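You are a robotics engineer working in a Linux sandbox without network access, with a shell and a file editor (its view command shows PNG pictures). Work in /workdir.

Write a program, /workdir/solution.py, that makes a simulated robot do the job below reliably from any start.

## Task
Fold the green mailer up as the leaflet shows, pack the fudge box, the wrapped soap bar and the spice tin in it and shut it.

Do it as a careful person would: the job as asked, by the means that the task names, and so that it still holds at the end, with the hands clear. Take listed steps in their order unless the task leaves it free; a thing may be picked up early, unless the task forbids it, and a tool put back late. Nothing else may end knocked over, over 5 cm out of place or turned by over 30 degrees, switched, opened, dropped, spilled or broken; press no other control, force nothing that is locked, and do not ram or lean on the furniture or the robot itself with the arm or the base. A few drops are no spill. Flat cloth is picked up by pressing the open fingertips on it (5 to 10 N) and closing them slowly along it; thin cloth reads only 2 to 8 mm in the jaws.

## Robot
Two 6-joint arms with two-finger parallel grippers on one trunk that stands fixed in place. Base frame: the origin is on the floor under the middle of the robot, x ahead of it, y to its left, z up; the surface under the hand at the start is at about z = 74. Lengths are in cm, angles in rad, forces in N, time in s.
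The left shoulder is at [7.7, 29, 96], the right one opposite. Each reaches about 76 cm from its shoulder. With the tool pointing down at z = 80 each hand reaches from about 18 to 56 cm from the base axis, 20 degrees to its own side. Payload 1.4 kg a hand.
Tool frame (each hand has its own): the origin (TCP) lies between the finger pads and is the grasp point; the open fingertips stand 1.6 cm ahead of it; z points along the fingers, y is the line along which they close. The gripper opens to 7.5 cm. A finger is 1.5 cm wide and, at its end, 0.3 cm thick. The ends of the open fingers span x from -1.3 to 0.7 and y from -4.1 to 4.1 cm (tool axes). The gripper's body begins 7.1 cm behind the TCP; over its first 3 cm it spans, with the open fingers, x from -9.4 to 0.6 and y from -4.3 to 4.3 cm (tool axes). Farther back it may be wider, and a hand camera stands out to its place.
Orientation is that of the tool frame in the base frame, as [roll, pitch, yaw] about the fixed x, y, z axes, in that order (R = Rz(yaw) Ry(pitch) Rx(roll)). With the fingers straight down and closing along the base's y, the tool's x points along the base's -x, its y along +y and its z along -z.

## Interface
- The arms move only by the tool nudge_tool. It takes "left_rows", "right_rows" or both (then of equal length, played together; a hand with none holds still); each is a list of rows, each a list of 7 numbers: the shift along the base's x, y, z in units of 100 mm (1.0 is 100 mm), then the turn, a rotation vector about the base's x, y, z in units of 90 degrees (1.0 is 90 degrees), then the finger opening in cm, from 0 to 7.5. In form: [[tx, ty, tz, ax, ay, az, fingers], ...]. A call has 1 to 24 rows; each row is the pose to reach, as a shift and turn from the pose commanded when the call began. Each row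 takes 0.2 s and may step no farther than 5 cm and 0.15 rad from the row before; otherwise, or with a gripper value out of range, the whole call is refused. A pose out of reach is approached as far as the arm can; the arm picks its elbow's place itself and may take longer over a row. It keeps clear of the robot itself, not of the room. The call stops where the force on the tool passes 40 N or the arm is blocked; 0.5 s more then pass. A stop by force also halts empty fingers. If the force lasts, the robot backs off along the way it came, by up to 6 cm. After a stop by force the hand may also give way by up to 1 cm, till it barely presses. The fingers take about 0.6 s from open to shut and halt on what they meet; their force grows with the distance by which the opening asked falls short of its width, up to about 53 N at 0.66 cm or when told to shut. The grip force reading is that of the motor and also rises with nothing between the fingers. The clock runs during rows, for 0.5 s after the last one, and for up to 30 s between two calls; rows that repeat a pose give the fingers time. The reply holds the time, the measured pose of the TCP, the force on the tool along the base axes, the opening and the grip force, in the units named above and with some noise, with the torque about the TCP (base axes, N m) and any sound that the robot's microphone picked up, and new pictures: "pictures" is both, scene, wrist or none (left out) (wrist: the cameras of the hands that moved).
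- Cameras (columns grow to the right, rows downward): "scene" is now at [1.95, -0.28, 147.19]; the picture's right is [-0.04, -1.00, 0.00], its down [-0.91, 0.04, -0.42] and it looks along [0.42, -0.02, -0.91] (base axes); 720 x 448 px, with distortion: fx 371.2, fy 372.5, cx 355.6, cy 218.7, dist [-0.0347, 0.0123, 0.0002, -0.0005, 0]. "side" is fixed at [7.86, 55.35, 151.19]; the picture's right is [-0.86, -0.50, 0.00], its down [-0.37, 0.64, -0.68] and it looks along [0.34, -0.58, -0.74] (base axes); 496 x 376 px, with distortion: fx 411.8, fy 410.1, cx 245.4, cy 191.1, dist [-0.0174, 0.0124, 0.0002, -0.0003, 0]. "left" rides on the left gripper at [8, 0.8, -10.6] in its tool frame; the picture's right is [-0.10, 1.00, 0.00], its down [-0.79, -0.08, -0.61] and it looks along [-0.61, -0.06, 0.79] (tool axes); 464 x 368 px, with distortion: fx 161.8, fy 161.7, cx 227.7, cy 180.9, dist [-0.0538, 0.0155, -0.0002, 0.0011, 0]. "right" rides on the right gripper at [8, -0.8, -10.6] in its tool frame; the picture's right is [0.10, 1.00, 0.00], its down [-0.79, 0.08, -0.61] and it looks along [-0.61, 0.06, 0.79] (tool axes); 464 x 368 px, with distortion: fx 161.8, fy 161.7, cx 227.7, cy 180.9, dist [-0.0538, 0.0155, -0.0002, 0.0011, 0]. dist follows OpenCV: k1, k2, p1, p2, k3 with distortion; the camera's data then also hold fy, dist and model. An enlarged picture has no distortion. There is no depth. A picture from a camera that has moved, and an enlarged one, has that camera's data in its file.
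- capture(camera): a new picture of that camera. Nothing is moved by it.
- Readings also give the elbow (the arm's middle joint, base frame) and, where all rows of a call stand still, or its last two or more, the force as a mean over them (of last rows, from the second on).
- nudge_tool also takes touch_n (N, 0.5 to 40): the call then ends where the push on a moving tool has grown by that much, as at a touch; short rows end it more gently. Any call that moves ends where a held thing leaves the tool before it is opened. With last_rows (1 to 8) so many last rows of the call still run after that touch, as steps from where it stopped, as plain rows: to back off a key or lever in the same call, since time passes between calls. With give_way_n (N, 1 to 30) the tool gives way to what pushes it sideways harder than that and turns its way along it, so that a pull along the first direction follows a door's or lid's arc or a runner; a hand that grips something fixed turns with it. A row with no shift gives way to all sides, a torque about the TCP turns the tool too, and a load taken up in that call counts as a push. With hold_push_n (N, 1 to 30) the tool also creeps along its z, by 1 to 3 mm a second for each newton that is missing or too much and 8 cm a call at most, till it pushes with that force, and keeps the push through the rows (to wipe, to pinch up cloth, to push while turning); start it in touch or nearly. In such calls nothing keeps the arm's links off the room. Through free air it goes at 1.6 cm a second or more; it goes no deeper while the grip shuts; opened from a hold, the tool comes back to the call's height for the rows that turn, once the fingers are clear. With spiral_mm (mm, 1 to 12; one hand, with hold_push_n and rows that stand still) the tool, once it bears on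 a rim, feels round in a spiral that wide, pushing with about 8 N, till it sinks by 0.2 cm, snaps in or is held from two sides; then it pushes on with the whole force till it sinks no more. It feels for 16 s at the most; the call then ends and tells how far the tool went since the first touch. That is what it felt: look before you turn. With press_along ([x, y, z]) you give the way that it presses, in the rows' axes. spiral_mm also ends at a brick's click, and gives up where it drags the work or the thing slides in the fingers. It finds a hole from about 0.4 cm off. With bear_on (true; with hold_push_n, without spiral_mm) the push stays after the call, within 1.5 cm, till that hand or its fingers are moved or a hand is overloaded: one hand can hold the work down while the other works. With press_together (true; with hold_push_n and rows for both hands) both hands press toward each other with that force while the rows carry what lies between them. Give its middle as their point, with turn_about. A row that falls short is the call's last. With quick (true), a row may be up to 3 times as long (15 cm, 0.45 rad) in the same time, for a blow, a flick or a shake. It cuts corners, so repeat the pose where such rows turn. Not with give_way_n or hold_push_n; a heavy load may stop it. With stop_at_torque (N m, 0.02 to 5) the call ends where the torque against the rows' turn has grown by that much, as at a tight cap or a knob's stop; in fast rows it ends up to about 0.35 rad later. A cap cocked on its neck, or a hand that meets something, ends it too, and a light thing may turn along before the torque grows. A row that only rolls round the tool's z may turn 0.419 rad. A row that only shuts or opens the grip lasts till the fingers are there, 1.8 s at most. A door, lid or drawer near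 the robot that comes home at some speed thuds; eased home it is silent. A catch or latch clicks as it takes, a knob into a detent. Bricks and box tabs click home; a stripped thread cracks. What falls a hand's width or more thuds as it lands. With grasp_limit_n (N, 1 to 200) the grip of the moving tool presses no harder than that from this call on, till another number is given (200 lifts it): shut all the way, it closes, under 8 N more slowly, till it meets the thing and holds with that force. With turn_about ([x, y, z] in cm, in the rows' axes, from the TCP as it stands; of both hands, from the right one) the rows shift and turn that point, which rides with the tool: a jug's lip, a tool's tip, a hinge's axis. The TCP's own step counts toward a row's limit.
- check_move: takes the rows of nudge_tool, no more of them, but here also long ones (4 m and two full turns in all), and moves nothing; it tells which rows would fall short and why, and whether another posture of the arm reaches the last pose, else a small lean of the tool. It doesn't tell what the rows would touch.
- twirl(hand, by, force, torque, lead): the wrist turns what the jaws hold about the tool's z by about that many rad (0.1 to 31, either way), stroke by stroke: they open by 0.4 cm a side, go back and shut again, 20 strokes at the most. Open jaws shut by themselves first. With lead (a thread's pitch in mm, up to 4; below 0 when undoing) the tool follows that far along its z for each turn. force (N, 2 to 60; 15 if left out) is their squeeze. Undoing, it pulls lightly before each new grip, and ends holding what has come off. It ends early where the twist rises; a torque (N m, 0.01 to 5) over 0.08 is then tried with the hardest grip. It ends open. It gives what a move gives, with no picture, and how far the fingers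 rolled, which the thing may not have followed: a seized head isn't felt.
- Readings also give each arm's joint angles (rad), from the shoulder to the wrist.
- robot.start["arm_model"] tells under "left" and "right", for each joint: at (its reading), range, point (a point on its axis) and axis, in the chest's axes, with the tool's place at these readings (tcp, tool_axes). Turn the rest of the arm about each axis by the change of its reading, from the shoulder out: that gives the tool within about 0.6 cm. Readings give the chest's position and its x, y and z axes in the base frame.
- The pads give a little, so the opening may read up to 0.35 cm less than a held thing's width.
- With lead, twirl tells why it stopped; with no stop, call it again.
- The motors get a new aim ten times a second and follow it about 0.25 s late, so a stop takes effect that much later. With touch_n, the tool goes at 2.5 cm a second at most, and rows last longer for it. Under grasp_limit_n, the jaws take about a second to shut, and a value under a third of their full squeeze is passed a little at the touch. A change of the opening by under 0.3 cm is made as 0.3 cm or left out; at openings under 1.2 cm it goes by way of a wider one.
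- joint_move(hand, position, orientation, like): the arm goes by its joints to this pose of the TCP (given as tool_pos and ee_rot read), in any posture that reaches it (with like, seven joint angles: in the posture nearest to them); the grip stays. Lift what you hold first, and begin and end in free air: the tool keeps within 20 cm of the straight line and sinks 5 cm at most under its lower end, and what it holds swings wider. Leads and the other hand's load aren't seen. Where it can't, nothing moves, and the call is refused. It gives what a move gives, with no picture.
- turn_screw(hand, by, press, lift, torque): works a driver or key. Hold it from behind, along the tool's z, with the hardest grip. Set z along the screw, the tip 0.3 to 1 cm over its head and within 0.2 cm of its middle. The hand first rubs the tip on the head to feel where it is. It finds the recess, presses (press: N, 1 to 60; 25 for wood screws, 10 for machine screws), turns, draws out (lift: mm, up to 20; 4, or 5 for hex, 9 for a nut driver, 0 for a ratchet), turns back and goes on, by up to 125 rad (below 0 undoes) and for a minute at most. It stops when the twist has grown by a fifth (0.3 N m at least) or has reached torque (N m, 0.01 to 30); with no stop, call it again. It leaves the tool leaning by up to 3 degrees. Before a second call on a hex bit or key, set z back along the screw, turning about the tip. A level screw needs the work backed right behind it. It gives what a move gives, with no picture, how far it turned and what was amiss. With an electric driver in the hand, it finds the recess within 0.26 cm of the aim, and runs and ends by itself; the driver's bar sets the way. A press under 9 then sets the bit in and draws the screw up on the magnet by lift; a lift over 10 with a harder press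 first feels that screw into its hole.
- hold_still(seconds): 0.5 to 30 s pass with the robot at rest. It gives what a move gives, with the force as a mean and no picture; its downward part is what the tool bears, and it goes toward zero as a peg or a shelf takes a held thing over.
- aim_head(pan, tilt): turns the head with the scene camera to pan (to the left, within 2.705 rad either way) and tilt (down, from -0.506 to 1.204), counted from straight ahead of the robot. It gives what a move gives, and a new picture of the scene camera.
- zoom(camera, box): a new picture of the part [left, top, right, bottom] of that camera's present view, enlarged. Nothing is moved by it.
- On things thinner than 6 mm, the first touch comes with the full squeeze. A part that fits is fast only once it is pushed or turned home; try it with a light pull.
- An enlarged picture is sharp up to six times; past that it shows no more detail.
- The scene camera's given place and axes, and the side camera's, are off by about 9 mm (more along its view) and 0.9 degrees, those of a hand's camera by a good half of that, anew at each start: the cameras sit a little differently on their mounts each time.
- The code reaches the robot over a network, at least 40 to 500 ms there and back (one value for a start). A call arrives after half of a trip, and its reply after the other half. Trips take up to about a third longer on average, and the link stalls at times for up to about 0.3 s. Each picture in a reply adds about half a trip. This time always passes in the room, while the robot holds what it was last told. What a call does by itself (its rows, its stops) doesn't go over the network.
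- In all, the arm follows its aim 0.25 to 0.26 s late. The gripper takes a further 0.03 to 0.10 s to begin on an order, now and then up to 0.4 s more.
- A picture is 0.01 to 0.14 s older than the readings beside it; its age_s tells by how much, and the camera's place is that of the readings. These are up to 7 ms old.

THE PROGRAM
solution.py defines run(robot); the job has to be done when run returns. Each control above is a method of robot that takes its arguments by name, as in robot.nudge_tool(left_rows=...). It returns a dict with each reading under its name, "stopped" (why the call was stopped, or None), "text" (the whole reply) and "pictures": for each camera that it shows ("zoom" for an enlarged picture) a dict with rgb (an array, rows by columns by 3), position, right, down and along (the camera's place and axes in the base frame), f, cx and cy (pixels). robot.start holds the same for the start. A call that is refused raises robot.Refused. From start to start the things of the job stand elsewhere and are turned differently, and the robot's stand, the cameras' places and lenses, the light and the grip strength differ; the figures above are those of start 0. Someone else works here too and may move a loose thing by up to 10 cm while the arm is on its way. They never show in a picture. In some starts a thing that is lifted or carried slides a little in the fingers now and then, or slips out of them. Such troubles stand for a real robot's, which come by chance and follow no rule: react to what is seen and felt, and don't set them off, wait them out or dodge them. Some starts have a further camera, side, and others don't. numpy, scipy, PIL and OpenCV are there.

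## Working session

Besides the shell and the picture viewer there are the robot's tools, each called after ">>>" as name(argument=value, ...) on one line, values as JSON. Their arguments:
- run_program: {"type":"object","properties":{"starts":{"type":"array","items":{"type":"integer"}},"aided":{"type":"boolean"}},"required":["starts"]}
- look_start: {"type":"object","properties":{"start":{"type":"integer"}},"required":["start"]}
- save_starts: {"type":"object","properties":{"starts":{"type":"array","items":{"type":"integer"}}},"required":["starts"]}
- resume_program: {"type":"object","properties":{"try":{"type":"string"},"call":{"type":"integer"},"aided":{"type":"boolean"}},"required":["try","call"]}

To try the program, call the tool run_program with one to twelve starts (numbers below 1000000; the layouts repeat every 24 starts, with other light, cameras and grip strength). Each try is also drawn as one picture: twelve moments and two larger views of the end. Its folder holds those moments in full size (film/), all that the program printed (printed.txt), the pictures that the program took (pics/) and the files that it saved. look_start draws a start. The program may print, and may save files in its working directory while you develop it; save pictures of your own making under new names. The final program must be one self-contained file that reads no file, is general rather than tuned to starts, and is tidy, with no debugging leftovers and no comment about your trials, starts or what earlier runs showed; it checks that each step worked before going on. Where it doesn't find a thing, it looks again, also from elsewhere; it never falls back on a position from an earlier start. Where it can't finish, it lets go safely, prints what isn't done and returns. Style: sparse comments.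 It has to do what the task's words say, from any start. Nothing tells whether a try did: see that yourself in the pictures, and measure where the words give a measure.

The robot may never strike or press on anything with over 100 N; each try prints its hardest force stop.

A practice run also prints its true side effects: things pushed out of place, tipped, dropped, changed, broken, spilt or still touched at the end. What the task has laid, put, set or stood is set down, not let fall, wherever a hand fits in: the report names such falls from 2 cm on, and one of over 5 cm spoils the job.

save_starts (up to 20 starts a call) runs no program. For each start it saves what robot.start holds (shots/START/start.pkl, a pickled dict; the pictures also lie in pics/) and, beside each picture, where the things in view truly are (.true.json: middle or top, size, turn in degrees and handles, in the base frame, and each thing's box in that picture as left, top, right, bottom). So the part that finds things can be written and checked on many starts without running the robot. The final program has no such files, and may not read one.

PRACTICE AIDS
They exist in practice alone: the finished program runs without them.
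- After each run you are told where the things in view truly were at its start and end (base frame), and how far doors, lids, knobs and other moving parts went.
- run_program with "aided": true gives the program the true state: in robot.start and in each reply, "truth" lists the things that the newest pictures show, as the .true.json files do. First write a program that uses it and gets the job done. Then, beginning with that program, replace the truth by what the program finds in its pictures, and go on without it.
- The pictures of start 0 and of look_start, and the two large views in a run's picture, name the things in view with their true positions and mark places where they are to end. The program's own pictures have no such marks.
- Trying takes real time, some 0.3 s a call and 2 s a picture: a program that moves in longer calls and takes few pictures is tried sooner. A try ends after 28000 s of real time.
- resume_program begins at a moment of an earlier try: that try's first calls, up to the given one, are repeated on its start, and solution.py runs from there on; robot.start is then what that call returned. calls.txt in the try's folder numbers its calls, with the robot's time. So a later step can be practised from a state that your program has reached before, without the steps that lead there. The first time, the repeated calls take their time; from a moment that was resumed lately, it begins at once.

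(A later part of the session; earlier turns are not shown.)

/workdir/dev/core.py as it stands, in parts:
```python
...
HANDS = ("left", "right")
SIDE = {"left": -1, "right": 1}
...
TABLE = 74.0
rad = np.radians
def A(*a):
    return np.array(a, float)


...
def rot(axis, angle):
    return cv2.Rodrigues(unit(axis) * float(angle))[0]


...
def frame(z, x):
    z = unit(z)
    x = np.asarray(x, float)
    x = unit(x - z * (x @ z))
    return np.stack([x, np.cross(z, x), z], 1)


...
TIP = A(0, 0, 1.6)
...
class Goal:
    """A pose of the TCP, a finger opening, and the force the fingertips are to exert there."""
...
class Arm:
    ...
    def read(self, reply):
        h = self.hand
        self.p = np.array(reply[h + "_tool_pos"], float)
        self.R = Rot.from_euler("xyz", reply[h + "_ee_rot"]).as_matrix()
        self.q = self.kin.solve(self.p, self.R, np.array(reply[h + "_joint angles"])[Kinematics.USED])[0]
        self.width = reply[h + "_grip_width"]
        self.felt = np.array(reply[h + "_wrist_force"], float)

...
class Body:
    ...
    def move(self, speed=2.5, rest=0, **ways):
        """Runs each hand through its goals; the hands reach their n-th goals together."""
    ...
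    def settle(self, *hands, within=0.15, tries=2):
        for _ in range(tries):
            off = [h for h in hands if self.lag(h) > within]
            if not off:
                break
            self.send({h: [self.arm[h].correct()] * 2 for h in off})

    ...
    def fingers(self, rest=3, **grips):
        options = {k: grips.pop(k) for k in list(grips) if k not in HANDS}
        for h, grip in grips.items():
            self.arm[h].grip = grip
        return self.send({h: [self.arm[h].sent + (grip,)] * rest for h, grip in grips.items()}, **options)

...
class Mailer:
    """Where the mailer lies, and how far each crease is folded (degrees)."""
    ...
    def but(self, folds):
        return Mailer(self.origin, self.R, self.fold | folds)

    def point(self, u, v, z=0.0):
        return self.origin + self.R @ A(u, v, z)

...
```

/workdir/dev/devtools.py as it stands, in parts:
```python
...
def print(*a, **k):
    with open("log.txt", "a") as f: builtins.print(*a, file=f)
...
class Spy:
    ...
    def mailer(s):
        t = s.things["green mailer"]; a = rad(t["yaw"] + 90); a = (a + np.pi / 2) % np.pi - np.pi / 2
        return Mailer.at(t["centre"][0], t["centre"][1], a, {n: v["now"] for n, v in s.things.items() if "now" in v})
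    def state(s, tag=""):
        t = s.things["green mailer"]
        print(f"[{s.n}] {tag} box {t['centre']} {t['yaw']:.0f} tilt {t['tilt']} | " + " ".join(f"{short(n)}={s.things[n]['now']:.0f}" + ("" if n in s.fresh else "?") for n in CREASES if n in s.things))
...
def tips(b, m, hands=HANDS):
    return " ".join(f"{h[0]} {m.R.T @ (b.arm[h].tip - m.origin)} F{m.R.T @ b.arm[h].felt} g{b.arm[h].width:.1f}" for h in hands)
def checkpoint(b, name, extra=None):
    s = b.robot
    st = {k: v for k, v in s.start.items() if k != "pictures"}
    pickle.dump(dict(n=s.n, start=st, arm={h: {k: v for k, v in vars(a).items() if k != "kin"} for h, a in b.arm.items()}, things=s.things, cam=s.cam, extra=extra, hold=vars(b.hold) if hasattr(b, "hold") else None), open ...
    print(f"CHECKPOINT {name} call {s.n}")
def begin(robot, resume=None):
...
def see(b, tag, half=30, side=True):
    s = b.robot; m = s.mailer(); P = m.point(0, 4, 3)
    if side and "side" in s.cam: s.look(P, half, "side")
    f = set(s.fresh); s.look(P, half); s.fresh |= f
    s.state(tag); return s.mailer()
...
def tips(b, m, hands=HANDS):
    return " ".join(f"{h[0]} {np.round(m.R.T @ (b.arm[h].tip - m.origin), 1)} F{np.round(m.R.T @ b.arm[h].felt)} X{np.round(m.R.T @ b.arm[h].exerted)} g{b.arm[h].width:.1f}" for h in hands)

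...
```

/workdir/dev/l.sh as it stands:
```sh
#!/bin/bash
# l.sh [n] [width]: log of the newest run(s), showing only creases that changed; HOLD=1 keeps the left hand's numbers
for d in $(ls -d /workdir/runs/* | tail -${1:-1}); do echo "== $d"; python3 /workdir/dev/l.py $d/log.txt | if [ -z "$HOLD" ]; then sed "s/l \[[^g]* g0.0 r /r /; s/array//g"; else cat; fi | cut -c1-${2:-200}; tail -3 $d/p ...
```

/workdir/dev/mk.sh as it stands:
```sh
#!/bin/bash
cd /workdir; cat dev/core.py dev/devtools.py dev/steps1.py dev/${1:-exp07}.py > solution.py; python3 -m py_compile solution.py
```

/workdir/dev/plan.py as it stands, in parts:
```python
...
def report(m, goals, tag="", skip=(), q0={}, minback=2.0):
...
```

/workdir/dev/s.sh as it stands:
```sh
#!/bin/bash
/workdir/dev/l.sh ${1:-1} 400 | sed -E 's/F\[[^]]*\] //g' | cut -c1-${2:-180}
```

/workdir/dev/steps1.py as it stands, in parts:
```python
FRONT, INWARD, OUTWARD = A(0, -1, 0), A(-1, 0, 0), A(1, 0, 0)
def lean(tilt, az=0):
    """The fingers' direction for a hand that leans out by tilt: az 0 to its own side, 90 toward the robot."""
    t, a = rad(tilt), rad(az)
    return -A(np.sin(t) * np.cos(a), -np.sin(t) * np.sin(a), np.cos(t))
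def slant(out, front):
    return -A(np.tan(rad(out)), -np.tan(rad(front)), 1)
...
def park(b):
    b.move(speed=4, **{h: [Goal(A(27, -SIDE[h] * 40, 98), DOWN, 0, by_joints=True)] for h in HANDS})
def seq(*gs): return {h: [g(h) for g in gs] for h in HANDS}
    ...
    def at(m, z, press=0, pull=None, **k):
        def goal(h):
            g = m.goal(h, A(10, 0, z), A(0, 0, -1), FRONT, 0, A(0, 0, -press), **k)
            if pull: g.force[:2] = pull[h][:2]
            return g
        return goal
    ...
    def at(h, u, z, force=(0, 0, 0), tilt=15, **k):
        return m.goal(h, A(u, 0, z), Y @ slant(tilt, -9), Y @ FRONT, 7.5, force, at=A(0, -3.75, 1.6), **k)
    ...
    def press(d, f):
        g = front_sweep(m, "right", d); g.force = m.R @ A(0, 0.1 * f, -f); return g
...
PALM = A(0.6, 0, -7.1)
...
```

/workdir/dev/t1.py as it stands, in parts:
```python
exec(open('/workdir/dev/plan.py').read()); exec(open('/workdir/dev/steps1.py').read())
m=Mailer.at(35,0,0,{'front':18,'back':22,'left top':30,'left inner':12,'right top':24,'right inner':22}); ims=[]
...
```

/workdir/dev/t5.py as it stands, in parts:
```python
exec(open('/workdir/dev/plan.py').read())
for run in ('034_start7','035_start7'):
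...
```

View /workdir/pics/m.png

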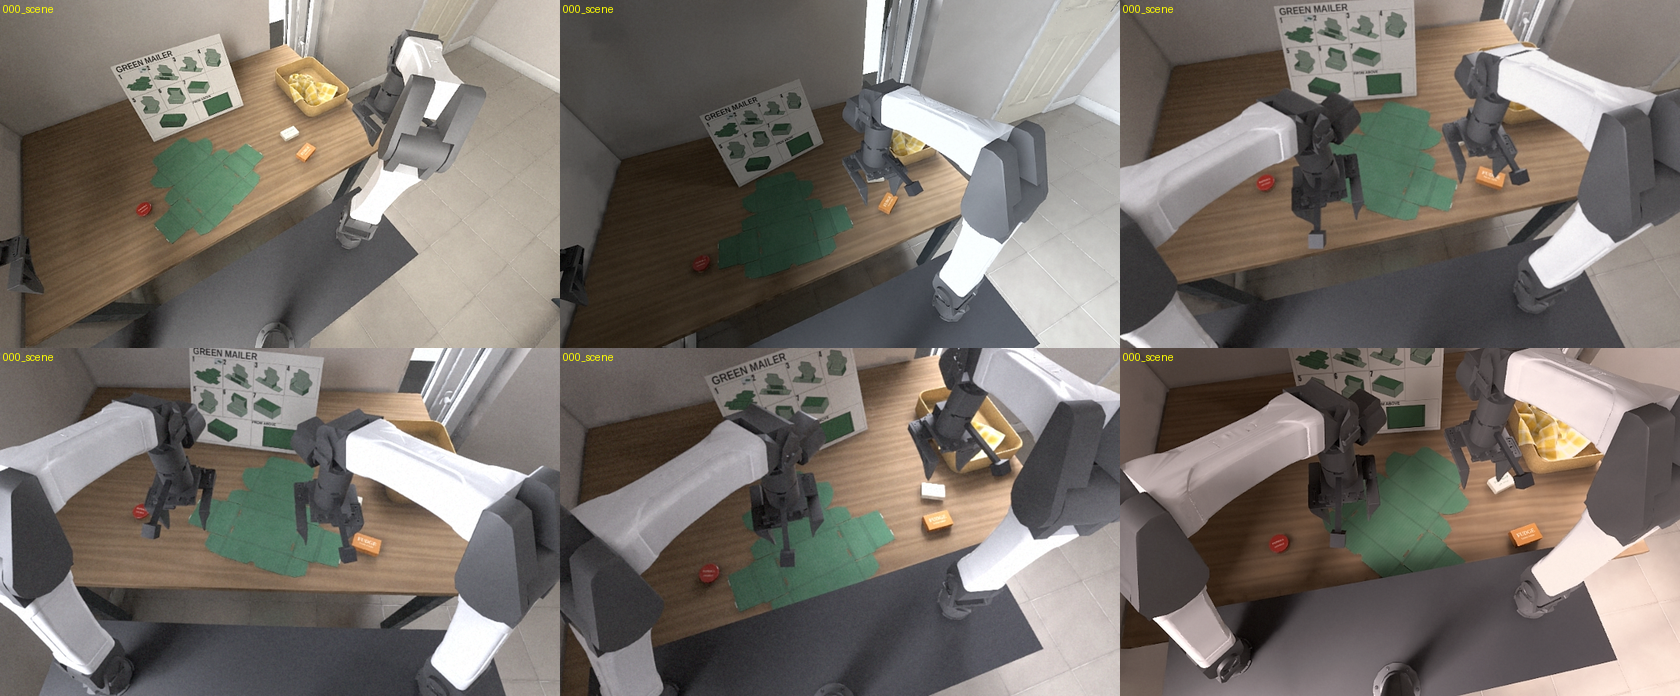

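```bash
cd /workdir; cat >> dev/steps1.py <<'EOF'
def pack(b, m, h, name, u, width, side, az=0):
    t = b.robot.things[name]; c = A(*t["centre"])
    if name == "spice tin": x = A(0, 1, 0) if az else A(-1, 0, 0)
    else: a = rad(t["yaw"]); x = -A(np.cos(a), np.sin(a), 0)
    tilt, off = (10, 0) if name == "spice tin" else (24, 1.3)
    G = frame([0, 0, 1], x); held = G.T @ frame(-x * np.sin(rad(tilt)) - A(0, 0, np.cos(rad(tilt))), x); at = A(off, 0, 2.1)
    def goal(foot, G, grip, **k): return Goal(foot + G @ at, G @ held, grip, **k)
    foot = A(c[0], c[1], TABLE)
    b.move(speed=3, **{h: [goal(foot + A(0, 0, 10), G, 7.5, by_joints=True), goal(foot, G, 7.5)]}); b.settle(h)
    b.fingers(rest=6, grasp_limit_n=20, **{h: 0}); print(name, b.arm[h].width, b.reply[h + "_gripper_force"], b.robot.things[name]["centre"])
    K = m.R @ rot([0, 1, 0], rad(side)) @ frame([0, 0, 1], A(-1, 0, 0) if az else FRONT)
    to = m.point(u, 0.5, 0.4 + abs(np.sin(rad(side))) * width / 2)
    up = m.R @ A(np.sin(rad(side)) * 8, -0.8, 9)
    b.move(speed=2, **{h: [goal(foot + A(0, 0, 11), G, 0), goal(to + up + m.R @ A(0, -3, 1), K, 0, by_joints=True), goal(to + up, K, 0)]}); b.settle(h)
    b.robot.state(); print(b.robot.things[name])
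    b.move(speed=1.2, **{h: [goal(to, K, 0)]}); b.settle(h); print(tips(b, m, [h]))
    b.robot.state(); print(b.robot.things[name])
    b.fingers(rest=3, grasp_limit_n=200, **{h: width + 0.7})
    b.move(speed=1.5, **{h: [goal(to + up, K, width + 0.7)]})
    b.move(speed=3, **{h: [m.goal(h, A(24, -5, 14), A(0, 0, -1), FRONT, 7.5, by_joints=True)]})
    m = see(b, "packed", 18, side=False); t = b.robot.things[name]; print(m.R.T @ (A(*t["centre"]) - m.origin), t["yaw"], t["tilt"])
    return m
EOF
cat > dev/exp07.py <<'EOF'

def run(robot):
    b, s, _ = begin(robot, ("064_start7", "sides"))
    m = s.mailer()
    m = pack(b, m, "right", "fudge box", 5.4, 4.5, -12)
    m = pack(b, m, "right", "wrapped soap bar", -5.4, 4.5, 12)
    park(b)
    m = pack(b, m, "left", "spice tin", 0, 5, 0, az=1)
    park(b)
    m = see(b, "packed", 18); checkpoint(b, "packed")
EOF
dev/mk.sh
```

```text
(no output)
```

>>> resume_program(try="064_start7", call=206, aided=true)

```text
start 7: the program crashed; ended at 519 s after 31 calls; force stops 1, the hardest at 40 N; side effects: none; picture: runs/065_start7/film.png
truly, at the start (base frame, cm): green mailer middle [36.7, -3.3, 74.1], turned -53.0 degrees; fudge box middle [35.0, -34.4, 75.0], turned -104.0 degrees; green mailer inside top [37.0, -3.1, 74.3], turned -53.0 degrees; wrapped soap bar middle [49.4, -33.0, 75.0], turned -94.0 degrees; spice tin middle [44.8, 30.7, 75.0], turned -104.0 degrees; green mailer right front ear middle [37.0, -18.1, 74.1], turned to -0.0 degrees (shut 90.0, open 0.0); green mailer front wall middle [29.7, -8.5, 74.1], turned to 0.0 degrees (shut 90.0, open 0.0); green mailer right outer wall middle [44.4, -13.7, 74.1], turned to -0.0 degrees (shut 90.0, open 0.0); green mailer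 right wall top middle [46.4, -16.4, 74.1], turned to 0.0 degrees (shut 90.0, open 0.0); green mailer left outer wall middle [28.9, 7.0, 74.1], turned to -0.0 degrees (shut 90.0, open 0.0); green mailer left wall top middle [26.9, 9.7, 74.1], turned to 0.0 degrees (shut 90.0, open 0.0); green mailer right inner wall middle [48.4, -19.1, 74.1], turned to 0.0 degrees (shut 90.0, open 0.0); green mailer left front ear middle [22.6, 1.2, 74.1], turned to -0.0 degrees (shut 90.0, open 0.0); green mailer left inner wall middle [24.9, 12.4, 74.1], turned to 0.0 degrees (shut 90.0, open 0.0); green mailer left back ear middle [36.3, 11.4, 74.1], turned to 0.0 degrees (shut 90.0, open 0.0); green mailer back wall middle [43.6, 1.9, 74.1], turned to -0.0 degrees (shut 90.0, open 0.0)
truly, at the end (base frame, cm): green mailer middle [26.0, 9.4, 74.1], turned -115.0 degrees; fudge box middle [30.4, -39.1, 75.0], turned -118.0 degrees; green mailer inside top [26.4, 9.3, 74.3], turned -115.0 degrees; wrapped soap bar middle [37.6, 8.0, 75.0], turned -10.0 degrees; spice tin middle [44.8, 30.7, 75.0], turned -104.0 degrees; green mailer left outer wall middle [30.2, 18.4, 77.2], turned to 89.6 degrees (shut 90.0, open 0.0); green mailer left lid wing middle [34.2, 17.7, 85.5], turned to 1.5 degrees (shut 90.0, open 0.0); green mailer left inner wall middle [29.9, 17.7, 77.4], turned to 97.6 degrees (shut 90.0, open 0.0); green mailer left wall top middle [30.1, 18.1, 80.3], turned to 81.6 degrees (shut 90.0, open 0.0); green mailer left front ear middle [27.2, 19.4, 77.1], turned to 89.5 degrees (shut 90.0, open 0.0); green mailer back wall middle [31.2, 7.0, 77.2], turned to 90.0 degrees (shut 90.0, open 0.0); green mailer lid middle [29.6, 7.7, 85.5], turned to 17.7 degrees (shut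 90.0, open 0.0); green mailer front wall middle [20.9, 11.8, 77.2], turned to 89.4 degrees (shut 90.0, open 0.0); green mailer tuck flap middle [27.4, 8.8, 93.3], turned to -0.7 degrees (shut 90.0, open 0.0); green mailer right inner wall middle [22.2, 1.1, 77.2], turned to 86.9 degrees (shut 90.0, open 0.0); green mailer right wall top middle [22.0, 0.8, 80.2], turned to 92.4 degrees (shut 90.0, open 0.0)
truly, parts that move: green mailer right front ear turns from 90 (shut) to 0 (open) degrees: -0 at the start, -0 to 90.1 on the way, 89.5 at the end; green mailer front wall turns from 90 (shut) to 0 (open) degrees: 0 at the start, 0 to 89.4 on the way, 89.4 at the end; green mailer right outer wall turns from 90 (shut) to 0 (open) degrees: -0 at the start, -0 to 90.5 on the way, 89.6 at the end; green mailer right wall top turns from 90 (shut) to 0 (open) degrees: 0 at the start, 0 to 92.4 on the way, 92.4 at the end; green mailer left outer wall turns from 90 (shut) to 0 (open) degrees: -0 at the start, -0 to 90.4 on the way, 89.6 at the end; green mailer left wall top turns from 90 (shut) to 0 (open) degrees: 0 at the start, 0 to 81.6 on the way, 81.6 at the end; green mailer right inner wall turns from 90 (shut) to 0 (open) degrees: 0 at the start, 0 to 97.6 on the way, 86.9 at the end; green mailer left front ear turns from 90 (shut) to 0 (open) degrees: -0 at the start, -0 to 89.9 on the way, 89.5 at the end
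Traceback (most recent call last):
  File "solution.py", line 889, in run
    m = pack(b, m, "left", "spice tin", 0, 5, 0, az=1)
  File "solution.py", line 868, in pack
    b.move(speed=3, **{h: [goal(foot + A(0, 0, 10), G, 7.5, by_joints=True), goal(foot, G, 7.5)]}); b.settle(h)
    ~~~~~~^^^^^^^^^^^^^^^^^^^^^^^^^^^^^^^^^^^^^^^^^^^^^^^^^^^^^^^^^^^^^^^^^^^^^^^^^^^^^^^^^^^^^^^^
  File "solution.py", line 195, in move
    return self.send({h: r + r[-1:] * rest for h, r in rows.items()}, **options)
           ~~~~~~~~~^^^^^^^^^^^^^^^^^^^^^^^^^^^^^^^^^^^^^^^^^^^^^^^^^^^^^^^^^^^^
  File "solution.py", line 422, in _strict
    see(b, "ABORT"); raise RuntimeError("stopped")
                     ^^^^^^^^^^^^^^^^^^^^^^^^^^^^^
RuntimeError: stopped
```

```bash
cd /workdir; dev/s.sh 1 200 | tail -40
```

```text
== /workdir/runs/065_start7
fudge box 0.0 43.2 [30.4, -39.1, 75.0] [214] box [38.2, 0.6, 74.1] -92 tilt 0 | front=89 back=89 LT=79 LI=100 RO=90 RT=82 RI=98 RFE=90 RW=-4
{'name': 'fudge box', 'centre': [30.4, -39.1, 75.0], 'size': [7.5, 4.5, 2.0], 'yaw': -118.0, 'tilt': 0, 'foot_top_z': [74.0, 76.0]} 
r [5.4 -0.3 1.5] X[-0 0 -0] g0.0 [215] | LO=90 LFE=90
{'name': 'fudge box', 'centre': [30.4, -39.1, 75.0], 'size': [7.5, 4.5, 2.0], 'yaw': -118.0, 'tilt': 0, 'foot_top_z': [74.0, 76.0]} [219] packed | 
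[39.95 -6.41 1 ] -118.0 0 
wrapped soap bar 4.46 16.8 [49.1, -33.0, 75.0] [226] box [29.0, 14.0, 74.1] -129 tilt 0 | lid=2 RW=1
{'name': 'wrapped soap bar', 'centre': [38.1, 4.5, 84.9], 'size': [7.0, 4.5, 2.0], 'yaw': -2.0, 'tilt': 11, 'foot_top_z': [83.5, 86.4]} 
r [-6.9 -1.8 5.1] X[-5 7 -16] g4.5 [229] box [29.4, 14.7, 74.2] -124 tilt 0 | back=91 lid=15 RW=12
{'name': 'wrapped soap bar', 'centre': [37.1, 8.0, 79.6], 'size': [7.0, 4.5, 2.0], 'yaw': 0.0, 'tilt': 17, 'foot_top_z': [77.8, 81.4]} [233] packed box [29.2, 14.2, 74.1] -119 tilt 0 | lid=17 LT=81 LI
[1.35 10.35 1 ] -10.0 0 
 >>[235] stopped in row 19 (left hand): the force on the tool passed its limit at 40 N (the readings are from after the stop); the commanded pose is now the measured one [237] ABORT box [26.0, 9.4, 74

    see(b, "ABORT"); raise RuntimeError("stopped")
                     ^^^^^^^^^^^^^^^^^^^^^^^^^^^^^
RuntimeError: stopped
```

```bash
cd /workdir; python3 - <<'EOF'
s=open('dev/steps1.py').read()
s=s.replace("""    b.move(speed=3, **{h: [goal(foot + A(0, 0, 10), G, 7.5, by_joints=True), goal(foot, G, 7.5)]}); b.settle(h)
""","""    b.move(speed=3, **{h: [goal(foot + A(0, 0, 10), G, 7.5, by_joints=True)]})
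    if np.linalg.norm(A(*b.robot.things[name]["centre"]) - c) > 0.5: return pack(b, m, h, name, u, width, side, az)
    b.move(speed=3, **{h: [goal(foot, G, 7.5)]}); b.settle(h)
""")
s=s.replace("""[goal(foot + A(0, 0, 11), G, 0), goal(to + up + m.R""","""[goal(foot + A(0, 0, 11), G, 0), goal(m.point(SIDE[h] * 24, -3, 12), K, 0, by_joints=True), goal(to + up + m.R""")
s=s.replace("""    b.robot.state(); print(b.robot.things[name])
    b.move(speed=1.2""","""    b.move(speed=1.2""").replace("""    b.robot.state(); print(b.robot.things[name])
    b.fingers(rest=3""","""    t = b.robot.things[name]; print(m.R.T @ (A(*t["centre"]) - m.origin), t["yaw"], t["tilt"], t["foot_top_z"]); b.robot.state()
    b.fingers(rest=3""").replace("[m.goal(h, A(24, -5, 14), A(0, 0, -1), FRONT, 7.5, by_joints=True)]","[m.goal(h, A(6, -7, 13), slant(0, 10), FRONT, 7.5), m.goal(h, A(26, -7, 14), A(0, 0, -1), FRONT, 7.5, by_joints=True)]")
open('dev/steps1.py','w').write(s)
EOF
dev/mk.sh
```

```text
(no output)
```

>>> resume_program(try="064_start7", call=206, aided=true)

```text
start 7: the program ran to its end; ended at 566 s after 53 calls; force stops 0; side effects: none; picture: runs/066_start7/film.png
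truly, at the start (base frame, cm): green mailer middle [36.7, -3.3, 74.1], turned -53.0 degrees; fudge box middle [35.0, -34.4, 75.0], turned -104.0 degrees; green mailer inside top [37.0, -3.1, 74.3], turned -53.0 degrees; wrapped soap bar middle [49.4, -33.0, 75.0], turned -94.0 degrees; spice tin middle [44.8, 30.7, 75.0], turned -104.0 degrees; green mailer right front ear middle [37.0, -18.1, 74.1], turned to -0.0 degrees (shut 90.0, open 0.0); green mailer front wall middle [29.7, -8.5, 74.1], turned to 0.0 degrees (shut 90.0, open 0.0); green mailer right outer wall middle [44.4, -13.7, 74.1], turned to -0.0 degrees (shut 90.0, open 0.0); green mailer right wall top middle [46.4, -16.4, 74.1], turned to 0.0 degrees (shut 90.0, open 0.0); green mailer left outer wall middle [28.9, 7.0, 74.1], turned to -0.0 degrees (shut 90.0, open 0.0); green mailer left wall top middle [26.9, 9.7, 74.1], turned to 0.0 degrees (shut 90.0, open 0.0); green mailer right inner wall middle [48.4, -19.1, 74.1], turned to 0.0 degrees (shut 90.0, open 0.0); green mailer left front ear middle [22.6, 1.2, 74.1], turned to -0.0 degrees (shut 90.0, open 0.0); green mailer left inner wall middle [24.9, 12.4, 74.1], turned to 0.0 degrees (shut 90.0, open 0.0); green mailer left back ear middle [36.3, 11.4, 74.1], turned to 0.0 degrees (shut 90.0, open 0.0); green mailer back wall middle [43.6, 1.9, 74.1], turned to -0.0 degrees (shut 90.0, open 0.0)
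truly, at the end (base frame, cm): green mailer middle [39.4, 0.0, 74.1], turned -86.0 degrees; fudge box middle [30.4, -39.1, 75.0], turned -119.0 degrees; green mailer inside top [39.8, 0.1, 74.3], turned -86.0 degrees; wrapped soap bar middle [39.5, 5.4, 75.3], turned 5.0 degrees; spice tin middle [38.2, 0.5, 75.3], turned -93.0 degrees; green mailer left lid wing middle [44.6, 11.4, 85.8], turned to -0.1 degrees (shut 90.0, open 0.0); green mailer left wall top middle [38.7, 9.5, 80.3], turned to 78.8 degrees (shut 90.0, open 0.0); green mailer left front ear middle [35.5, 9.3, 77.1], turned to 89.5 degrees (shut 90.0, open 0.0); green mailer right lid wing middle [46.4, -10.4, 85.8], turned to -4.0 degrees (shut 90.0, open 0.0); green mailer left outer wall middle [38.6, 9.9, 77.2], turned to 89.6 degrees (shut 90.0, open 0.0); green mailer right wall top middle [40.1, -9.4, 80.3], turned to 81.6 degrees (shut 90.0, open 0.0); green mailer right front ear middle [36.9, -9.7, 77.1], turned to 89.5 degrees (shut 90.0, open 0.0); green mailer left inner wall middle [38.7, 9.2, 77.4], turned to 100.4 degrees (shut 90.0, open 0.0); green mailer right outer wall middle [40.1, -9.8, 77.2], turned to 89.6 degrees (shut 90.0, open 0.0); green mailer right inner wall middle [40.1, -9.1, 77.4], turned to 97.7 degrees (shut 90.0, open 0.0); green mailer tuck flap middle [45.8, 0.5, 93.9], turned to -1.5 degrees (shut 90.0, open 0.0)
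truly, parts that move: green mailer right front ear turns from 90 (shut) to 0 (open) degrees: -0 at the start, -0 to 89.5 on the way, 89.5 at the end; green mailer front wall turns from 90 (shut) to 0 (open) degrees: 0 at the start, 0 to 89.3 on the way, 89.3 at the end; green mailer right outer wall turns from 90 (shut) to 0 (open) degrees: -0 at the start, -0 to 89.6 on the way, 89.6 at the end; green mailer right wall top turns from 90 (shut) to 0 (open) degrees: 0 at the start, 0 to 81.8 on the way, 81.6 at the end; green mailer left outer wall turns from 90 (shut) to 0 (open) degrees: -0 at the start, -0 to 89.6 on the way, 89.6 at the end; green mailer left wall top turns from 90 (shut) to 0 (open) degrees: 0 at the start, 0 to 79 on the way, 78.8 at the end; green mailer right inner wall turns from 90 (shut) to 0 (open) degrees: 0 at the start, 0 to 97.7 on the way, 97.7 at the end; green mailer left front ear turns from 90 (shut) to 0 (open) degrees: -0 at the start, -0 to 89.5 on the way, 89.5 at the end
```

```bash
cd /workdir; dev/s.sh 1 200 | tail -40
```

```text
== /workdir/runs/066_start7
fudge box 0.0 43.0 [30.4, -39.1, 75.0] 
r [5.5 -0.4 1.3] X[-0 0 1] g0.0 
[39.95 -6.41 1 ] -119.0 0 [74.0, 76.0] [219] box [38.2, 0.6, 74.1] -92 tilt 0 | front=89 back=89 LO=90 LI=100 LFE=90 RO=90 RT=82 RI=98 RFE=90 RW=-4
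[223] packed | LT=79
[39.95 -6.41 1 ] -119.0 0 
wrapped soap bar 4.46 16.8 [48.5, -33.0, 75.0] 
r [-5.2 -0.4 1.4] X[-0 0 -0] g4.5 
[-5.22 0.42 2.1 ] -1.0 12 [74.7, 77.6] [235] | 
[239] packed | 
[-5.32 0.41 1.3 ] -1.0 0 
spice tin 4.85 16.9 [44.7, 30.7, 75.0] 
 >>[249] the left forearm leant on something, up to 15 N 
l [0.4 0.7 1.3] X[0 -0 -1] g4.8 
[-0.13 0.8 1.4 ] -106.0 1 [74.4, 76.5] [251] box [38.2, 0.6, 74.3] -92 tilt 1 | back=87 lid=-10
[256] packed box [39.4, 0.0, 74.1] -86 tilt 0 | back=89 lid=-2 flap=-2
[-0.58 -1.16 1.3 ] -93.0 0 [259] packed | 
CHECKPOINT packed call 259 
```

```bash
cd /workdir
cat >> dev/steps1.py <<'EOF'
def lid_axes(phi):
    a = rad(phi); return A(0, -np.sin(a), np.cos(a)), A(0, -np.cos(a), -np.sin(a))
LID_HINGE = A(0, 5.65, 6.25)
def wing_at(phi, alpha, d, r):
    up, inner = lid_axes(phi); along = OUTWARD * np.cos(rad(alpha)) + inner * np.sin(rad(alpha)); normal = inner * np.cos(rad(alpha)) - OUTWARD * np.sin(rad(alpha))
    return LID_HINGE + A(8.73, 0, 0) + up * r + along * d, along, normal, up
def wing_grip(m, h, alpha, grip, d=4.0, slope=55, phi=0, **k):
    p, along, normal, up = wing_at(phi, alpha, d, 7.2)
    z = -(up * np.cos(rad(slope)) + along * np.sin(rad(slope)))
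    return m.goal(h, p, z, along, grip, at=A(0, 0, 0), **k)
def flap_grip(m, h, phi, theta, grip, s=3.3, u=3, skew=0, press=0, **k):
    e = lid_axes(theta)[0]; p = LID_HINGE + lid_axes(phi)[0] * 11.05 + e * s + A(u, 0, 0)
    return m.goal(h, p, -(e * np.cos(rad(skew)) + OUTWARD * np.sin(rad(skew))), OUTWARD * (1 if skew < 20 else -1), grip, A(0, 0, -press), at=A(0, 0, 0), **k)
EOF
cat > dev/t3.py <<'EOF'
exec(open('/workdir/dev/plan.py').read()); exec(open('/workdir/dev/steps1.py').read())
F={'front':89,'back':89}
for h in HANDS: F.update({h+' outer':90,h+' top':82,h+' inner':98,h+' front ear':90,h+' back ear':90})
for x in (38,43):
  m=Mailer.at(x,0,0,F)
  for slope in (45,55):
    for a in (0,45,80,95):
        k=m.but({'left wing':a,'right wing':a})
        report(k,{h:wing_grip(k,h,a,0,slope=slope) for h in HANDS},f"{x} {slope} {a}",skip=('left wing','right wing'),q0={})
  for skew in (0,15,30,45):
    for th in (0,60,80,100):
        k=m.but({'left wing':46,'right wing':46,'flap':th})
        report(k,{'right':flap_grip(k,'right',0,th,0,skew=skew)},f"flap {x} {skew} {th}",skip=('flap',),q0={})
EOF
python3 dev/t3.py
```

```text
38 45 0 | l ik0.0 j4:0.78 tab13.4 x39..49 lid:2.6,flap:3.1 | r ik0.0 j4:0.78 tab13.4 x39..49 lid:2.6,flap:3.1 | hands 21.4
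38 45 45 | l ik0.0 j2:0.77 tab13.4 x29..46 lid:2.8,flap:3.2 | r ik0.0 j2:0.77 tab13.4 x29..46 lid:2.8,flap:3.2 | hands 13.5
38 45 80 | l ik0.0 j2:0.79 tab13.4 x23..42 lid:2.9,flap:3.0 | r ik0.0 j2:0.79 tab13.4 x23..42 lid:2.9,flap:3.0 | hands 8.4
38 45 95 | l ik0.0 j2:0.92 tab13.4 x23..42 flap:2.4,lid:2.8 | r ik0.0 j2:0.92 tab13.4 x23..42 flap:2.4,lid:2.8 | hands 5.5
38 55 0 | l ik0.0 j4:0.59 tab10.8 x39..49 lid:3.1,flap:3.7 | r ik0.0 j4:0.59 tab10.8 x39..49 lid:3.1,flap:3.7 | hands 22.0
38 55 45 | l ik0.0 j2:0.59 tab10.8 x29..44 lid:3.3,flap:3.8 | r ik0.0 j2:0.59 tab10.8 x29..44 lid:3.3,flap:3.8 | hands 16.5
38 55 80 | l ik0.0 j2:0.62 tab10.8 x23..41 lid:3.3,flap:3.6 | r ik0.0 j2:0.62 tab10.8 x23..41 lid:3.3,flap:3.6 | hands 9.1
38 55 95 | l ik0.0 j2:0.77 tab10.8 x23..41 lid:3.3,flap:3.5 | r ik0.0 j2:0.77 tab10.8 x23..41 lid:3.3,flap:3.5 | hands 5.3
flap 38 0 0 | r ik4.0 j2:-0.20 tab25.7 x99..50 lid:4.1,right wing:6.9
flap 38 0 60 | r ik0.0 j4:0.72 tab18.2 x31..42 lid:4.3,right wing:6.8
flap 38 0 80 | r ik0.0 j4:0.51 tab14.2 x16..42 lid:4.3,right wing:6.7
flap 38 0 100 | r ik12.3 j3:0.04 tab4.8 x15..42 front:3.6,lid:4.1
flap 38 15 0 | r ik0.0 j3:0.20 tab25.4 x99..49 lid:3.9,right wing:6.6
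flap 38 15 60 | r ik0.0 j2:0.78 tab17.9 x31..42 lid:4.1,right wing:6.6
flap 38 15 80 | r ik0.0 j3:0.38 tab14.1 x15..42 lid:4.2,right wing:6.5
flap 38 15 100 | r ik15.5 j3:0.04 tab4.1 x13..42 front:3.6,lid:4.0
flap 38 30 0 | r ik0.0 j5:0.06 tab21.5 x99..49 lid:2.6,right wing:4.0
flap 38 30 60 | r ik0.0 j5:0.22 tab15.3 x31..42 right wing:2.7,lid:2.9
flap 38 30 80 | r ik0.0 j3:0.11 tab13.2 x18..42 right wing:1.3,lid:2.9
flap 38 30 100 | r ik25.3 j3:0.04 tab5.2 x12..42 right wing:0.5,lid:2.7
flap 38 45 0 | r ik0.0 j5:0.06 tab18.5 x39..49 lid:1.9,right wing:2.7
flap 38 45 60 | r ik0.0 j5:0.27 tab13.7 x32..45 right wing:0.9,lid:2.2
flap 38 45 80 | r ik0.0 j3:0.10 tab12.6 x21..43 right wing:0.1,lid:2.2
flap 38 45 100 | r ik16.7 j3:0.04 tab6.0 x18..43 right wing:-0.1,lid:2.0
43 45 0 | l ik0.0 j3:0.70 tab13.4 x44..54 lid:2.6,flap:3.1 | r ik0.0 j3:0.70 tab13.4 x44..54 lid:2.6,flap:3.1 | hands 21.4
43 45 45 | l ik0.0 j2:0.97 tab13.4 x34..51 lid:2.8,flap:3.2 | r ik0.0 j2:0.97 tab13.4 x34..51 lid:2.8,flap:3.2 | hands 13.5
43 45 80 | l ik0.0 j2:0.96 tab13.4 x28..47 lid:2.9,flap:3.0 | r ik0.0 j2:0.96 tab13.4 x28..47 lid:2.9,flap:3.0 | hands 8.4
43 45 95 | l ik0.0 j4:1.05 tab13.4 x28..47 flap:2.4,lid:2.8 | r ik0.0 j4:1.05 tab13.4 x28..47 flap:2.4,lid:2.8 | hands 5.5
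43 55 0 | l ik0.0 j4:0.59 tab10.8 x44..54 lid:3.1,flap:3.7 | r ik0.0 j4:0.59 tab10.8 x44..54 lid:3.1,flap:3.7 | hands 22.0
43 55 45 | l ik0.0 j2:0.79 tab10.8 x34..49 lid:3.3,flap:3.8 | r ik0.0 j2:0.79 tab10.8 x34..49 lid:3.3,flap:3.8 | hands 16.5
43 55 80 | l ik0.0 j2:0.78 tab10.8 x28..46 lid:3.3,flap:3.6 | r ik0.0 j2:0.78 tab10.8 x28..46 lid:3.3,flap:3.6 | hands 9.1
43 55 95 | l ik0.0 j2:0.91 tab10.8 x28..46 lid:3.3,flap:3.5 | r ik0.0 j2:0.91 tab10.8 x28..46 lid:3.3,flap:3.5 | hands 5.3
flap 43 0 0 | r ik6.0 j2:-0.38 tab25.7 x99..54 lid:4.1,right wing:6.9
flap 43 0 60 | r ik0.0 j4:0.80 tab18.2 x36..47 lid:4.3,right wing:6.8
flap 43 0 80 | r ik0.0 j4:0.62 tab14.2 x20..47 lid:4.3,right wing:6.7
flap 43 0 100 | r ik8.3 j3:0.04 tab6.3 x20..47 front:3.6,lid:4.1
flap 43 15 0 | r ik6.4 j2:0.02 tab25.4 x99..54 lid:3.9,right wing:6.6
flap 43 15 60 | r ik0.0 j5:0.91 tab17.9 x36..47 lid:4.1,right wing:6.6
flap 43 15 80 | r ik0.0 j3:0.43 tab14.1 x19..47 lid:4.2,right wing:6.5
flap 43 15 100 | r ik11.1 j3:0.04 tab5.4 x18..47 front:3.6,lid:4.0
flap 43 30 0 | r ik0.0 j5:0.11 tab21.5 x99..54 lid:2.6,right wing:4.0
flap 43 30 60 | r ik0.0 j5:0.26 tab15.3 x36..47 right wing:2.7,lid:2.9
flap 43 30 80 | r ik0.0 j3:0.22 tab13.2 x22..47 right wing:1.3,lid:2.9
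flap 43 30 100 | r ik15.7 j3:0.04 tab5.6 x20..47 right wing:0.5,lid:2.7
flap 43 45 0 | r ik0.0 j5:0.11 tab18.5 x44..54 lid:1.9,right wing:2.7
flap 43 45 60 | r ik0.0 j5:0.29 tab13.7 x37..50 right wing:0.9,lid:2.2
flap 43 45 80 | r ik0.0 j3:0.23 tab12.6 x26..48 right wing:0.1,lid:2.2
flap 43 45 100 | r ik9.7 j3:0.04 tab7.6 x24..48 right wing:-0.1,lid:2.0
```

```bash
cd /workdir; cat >> dev/steps1.py <<'EOF'
def bend_wings(b, m):
    a0 = {h: m.fold[h + " wing"] for h in HANDS}; phi = m.fold["lid"]
    b.move(speed=3, **seq(lambda h: m.goal(h, A(24, 2, 17), lean(45), OUTWARD, 6, by_joints=True), lambda h: wing_grip(m, h, 0, 6, d=8), lambda h: wing_grip(m, h, 0, 6)))
    b.fingers(left=0, right=0, rest=5); print(tips(b, m)); b.robot.state()
    for leg in ((15, 30, 45), (60, 80, 97)):
        b.move(speed=1.5, **seq(*[lambda h, a=a: wing_grip(m, h, a, 0) for a in leg])); print(tips(b, m)); b.robot.state()
    b.move(speed=2, **seq(*[lambda h, a=a: wing_grip(m, h, a, 0) for a in (75, 52)]))
    b.fingers(left=3, right=3, rest=3)
    b.move(speed=2.5, **seq(lambda h: wing_grip(m, h, 52, 3, d=10), lambda h: m.goal(h, A(24, -4, 16), lean(20), FRONT, 0, by_joints=True)))
def bend_flap(b, m, h):
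    def at(th, grip, s=3.3, press=0, phi=0, **k): return flap_grip(m, h, phi, th, grip, s, skew=10, press=press, **k)
    b.move(speed=3, **{h: [m.goal(h, A(14, -6, 25), slant(15, 40), OUTWARD, 6, by_joints=True), at(28, 6, 9), at(20, 6)]})
    b.move(speed=1, rest=3, **{h: [at(12, 2), at(12, 0)]}); print(tips(b, m, [h])); b.robot.state()
    for leg in ((25, 40), (55, 70, 84)):
        b.move(speed=1.5, **{h: [at(t, 0, press=5, phi=-t / 10) for t in leg]}); print(tips(b, m, [h])); b.robot.state()
    b.move(speed=2, **{h: [at(65, 0), at(45, 0), at(45, 3), at(45, 3, 9)]})
def press_flap(b, m, h):
    def at(tilt, back, f=0):
        e, inner = lid_axes(tilt); p = LID_HINGE + A(3, 0, 11.05) + e * back
        return m.goal(h, p, -(e * np.cos(rad(5)) + OUTWARD * np.sin(rad(5))), OUTWARD, 7.5, -e * f, at=A(0, 3.1, -7.1))
    b.move(speed=2, **{h: [at(12, 15), at(5, 6)]}); print(tips(b, m, [h])); b.robot.state()
    b.arm[h].contact = PALM
    for leg in ([(5, 3, 4)], [(8, 1.5, 4)], [(18, 0.6, 4)], [(32, 0.4, 4)]):
        b.move(speed=1, **{h: [at(*p) for p in leg]}); print(tips(b, m, [h])); b.robot.state()
    see(b, "pressed", 20)
    b.move(speed=2, **{h: [at(15, 2), at(10, 6), at(12, 14)]}); b.arm[h].contact = TIP
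EOF
cat > dev/exp07.py <<'EOF'

def run(robot):
    b, s, _ = begin(robot, ("066_start7", "packed"))
    m = s.mailer()
    m = pack(b, m, "right", "fudge box", 5.4, 4.5, -12)
    checkpoint(b, "packed")
    bend_wings(b, m); m = see(b, "wings", 20); checkpoint(b, "wings")
    bend_flap(b, m, "right"); m = see(b, "flap", 20); checkpoint(b, "flap")
    press_flap(b, m, "right"); m = see(b, "flap2", 20); checkpoint(b, "flap2")
EOF
dev/mk.sh
```

```text
(no output)
```

>>> resume_program(try="066_start7", call=259, aided=true)

```text
start 7: the program crashed; ended at 624 s after 24 calls; force stops 0; side effects: gift box right dust is still touched; gift box left dust is still touched; picture: runs/067_start7/film.png
truly, at the start (base frame, cm): green mailer middle [36.7, -3.3, 74.1], turned -53.0 degrees; fudge box middle [35.0, -34.4, 75.0], turned -104.0 degrees; green mailer inside top [37.0, -3.1, 74.3], turned -53.0 degrees; wrapped soap bar middle [49.4, -33.0, 75.0], turned -94.0 degrees; spice tin middle [44.8, 30.7, 75.0], turned -104.0 degrees; green mailer right front ear middle [37.0, -18.1, 74.1], turned to -0.0 degrees (shut 90.0, open 0.0); green mailer front wall middle [29.7, -8.5, 74.1], turned to 0.0 degrees (shut 90.0, open 0.0); green mailer right outer wall middle [44.4, -13.7, 74.1], turned to -0.0 degrees (shut 90.0, open 0.0); green mailer right wall top middle [46.4, -16.4, 74.1], turned to 0.0 degrees (shut 90.0, open 0.0); green mailer left outer wall middle [28.9, 7.0, 74.1], turned to -0.0 degrees (shut 90.0, open 0.0); green mailer left wall top middle [26.9, 9.7, 74.1], turned to 0.0 degrees (shut 90.0, open 0.0); green mailer right inner wall middle [48.4, -19.1, 74.1], turned to 0.0 degrees (shut 90.0, open 0.0); green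 mailer left front ear middle [22.6, 1.2, 74.1], turned to -0.0 degrees (shut 90.0, open 0.0); green mailer left inner wall middle [24.9, 12.4, 74.1], turned to 0.0 degrees (shut 90.0, open 0.0); green mailer left back ear middle [36.3, 11.4, 74.1], turned to 0.0 degrees (shut 90.0, open 0.0); green mailer back wall middle [43.6, 1.9, 74.1], turned to -0.0 degrees (shut 90.0, open 0.0)
truly, at the end (base frame, cm): green mailer middle [39.5, 0.6, 74.1], turned -90.0 degrees; fudge box middle [40.5, -4.5, 75.3], turned 1.0 degrees; green mailer inside top [39.9, 0.6, 74.3], turned -90.0 degrees; wrapped soap bar middle [40.0, 6.2, 75.3], turned 0.0 degrees; spice tin middle [38.4, 1.5, 75.3], turned -94.0 degrees; green mailer right lid wing middle [42.9, -8.2, 85.8], turned to 86.3 degrees (shut 90.0, open 0.0); green mailer left lid wing middle [42.8, 9.2, 85.8], turned to 92.8 degrees (shut 90.0, open 0.0); green mailer right wall top middle [39.6, -8.9, 80.3], turned to 81.5 degrees (shut 90.0, open 0.0); green mailer left wall top middle [39.5, 10.1, 80.3], turned to 78.7 degrees (shut 90.0, open 0.0); green mailer lid middle [45.1, 0.6, 85.7], turned to 1.1 degrees (shut 90.0, open 0.0); green mailer right inner wall middle [39.6, -8.6, 77.4], turned to 97.8 degrees (shut 90.0, open 0.0); green mailer right outer wall middle [39.6, -9.3, 77.2], turned to 89.6 degrees (shut 90.0, open 0.0); green mailer left inner wall middle [39.5, 9.7, 77.4], turned to 100.5 degrees (shut 90.0, open 0.0); green mailer left outer wall middle [39.5, 10.4, 77.2], turned to 89.6 degrees (shut 90.0, open 0.0); green mailer right front ear middle [36.4, -8.9, 77.1], turned to 89.5 degrees (shut 90.0, open 0.0); green mailer tuck flap middle [45.0, 0.6, 93.9], turned to -1.4 degrees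 (shut 90.0, open 0.0)
truly, parts that move: green mailer right front ear turns from 90 (shut) to 0 (open) degrees: -0 at the start, -0 to 89.5 on the way, 89.5 at the end; green mailer front wall turns from 90 (shut) to 0 (open) degrees: 0 at the start, 0 to 89.4 on the way, 89.4 at the end; green mailer right outer wall turns from 90 (shut) to 0 (open) degrees: -0 at the start, -0 to 89.6 on the way, 89.6 at the end; green mailer right wall top turns from 90 (shut) to 0 (open) degrees: 0 at the start, 0 to 81.8 on the way, 81.5 at the end; green mailer left outer wall turns from 90 (shut) to 0 (open) degrees: -0 at the start, -0 to 89.7 on the way, 89.6 at the end; green mailer left wall top turns from 90 (shut) to 0 (open) degrees: 0 at the start, 0 to 79 on the way, 78.7 at the end; green mailer right inner wall turns from 90 (shut) to 0 (open) degrees: 0 at the start, 0 to 97.8 on the way, 97.8 at the end; green mailer left front ear turns from 90 (shut) to 0 (open) degrees: -0 at the start, -0 to 89.5 on the way, 89.5 at the end
Traceback (most recent call last):
  File "solution.py", line 928, in run
    bend_wings(b, m); m = see(b, "wings", 20); checkpoint(b, "wings")
    ~~~~~~~~~~^^^^^^
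  File "solution.py", line 901, in bend_wings
    b.move(speed=1.5, **seq(*[lambda h, a=a: wing_grip(m, h, a, 0) for a in leg])); print(tips(b, m)); b.robot.state()
    ~~~~~~^^^^^^^^^^^^^^^^^^^^^^^^^^^^^^^^^^^^^^^^^^^^^^^^^^^^^^^^^^^^^^^^^^^^^^^^
  File "solution.py", line 195, in move
    return self.send({h: r + r[-1:] * rest for h, r in rows.items()}, **options)
           ~~~~~~~~~^^^^^^^^^^^^^^^^^^^^^^^^^^^^^^^^^^^^^^^^^^^^^^^^^^^^^^^^^^^^
  File "solution.py", line 422, in _strict
    see(b, "ABORT"); raise RuntimeError("stopped")
                     ^^^^^^^^^^^^^^^^^^^^^^^^^^^^^
RuntimeError: stopped
```

```bash
cd /workdir; dev/s.sh 1 200 | tail -40
```

```text
== /workdir/runs/067_start7
fudge box 4.46 17.2 [30.1, -39.0, 75.0] 
r [5.2 0.4 1.6] X[-0 -1 1] g4.5 
[4.67 0.88 2 ] 3.0 13 [74.4, 77.7] [272] box [39.4, 0.0, 74.1] -86 tilt 0 | front=89 back=89 lid=-2 LO=90 LI=100 LFE=90 RO=90 RT=82 RI=98 RFE=90 RW=-4
[276] packed box [39.4, 0.1, 74.1] -86 tilt 0 | flap=-2 LT=79
[5.07 0.85 1.3 ] 5.0 0 
CHECKPOINT packed call 276 
l [-11.2 5.8 12.5] X[-1 -0 1] g0.2 r [11.5 5.6 12.3] X[-0 -0 1] g0.2 [279] | lid=1 RW=0
l [-10.3 3.7 12.7] X[-0 0 -0] g0.2 r [10.8 2.9 11.8] X[-1 2 -0] g0.2 [280] box [38.9, 0.0, 74.2] -87 tilt 0 | LW=44 RW=44
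 >>[281] stopped in row 13 (left hand): the arm was blocked (arm near the other arm); the commanded pose is now the measured one [283] ABORT box [39.5, 0.6, 74.1] -90 tilt 0 | LW=93 RW=86

    see(b, "ABORT"); raise RuntimeError("stopped")
                     ^^^^^^^^^^^^^^^^^^^^^^^^^^^^^
RuntimeError: stopped
```

```bash
cd /workdir; python3 - <<'EOF'
s=open('dev/steps1.py').read()
s=s.replace("""    for leg in ((15, 30, 45), (60, 80, 97)):
        b.move(speed=1.5, **seq(*[lambda h, a=a: wing_grip(m, h, a, 0) for a in leg])); print(tips(b, m)); b.robot.state()
    b.move(speed=2, **seq(*[lambda h, a=a: wing_grip(m, h, a, 0) for a in (75, 52)]))
""","""    for leg in (((20, 20), (45, 45), (65, 65)), ((65, 85), (65, 102)), ((82, 82), (102, 65)), ((78, 58), (54, 54))):
        b.move(speed=1.5, **seq(*[lambda h, a=a: wing_grip(m, h, a[h == "right"], 0) for a in leg])); print(tips(b, m)); b.robot.state()
""")
open('dev/steps1.py','w').write(s)
EOF
cat > dev/exp07.py <<'EOF'

def run(robot):
    b, s, _ = begin(robot, ("067_start7", "packed"))
    m = s.mailer()
    bend_wings(b, m); m = see(b, "wings", 20); checkpoint(b, "wings")
    bend_flap(b, m, "right"); m = see(b, "flap", 20); checkpoint(b, "flap")
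    press_flap(b, m, "right"); m = see(b, "flap2", 20); checkpoint(b, "flap2")
EOF
dev/mk.sh
```

```text
(no output)
```

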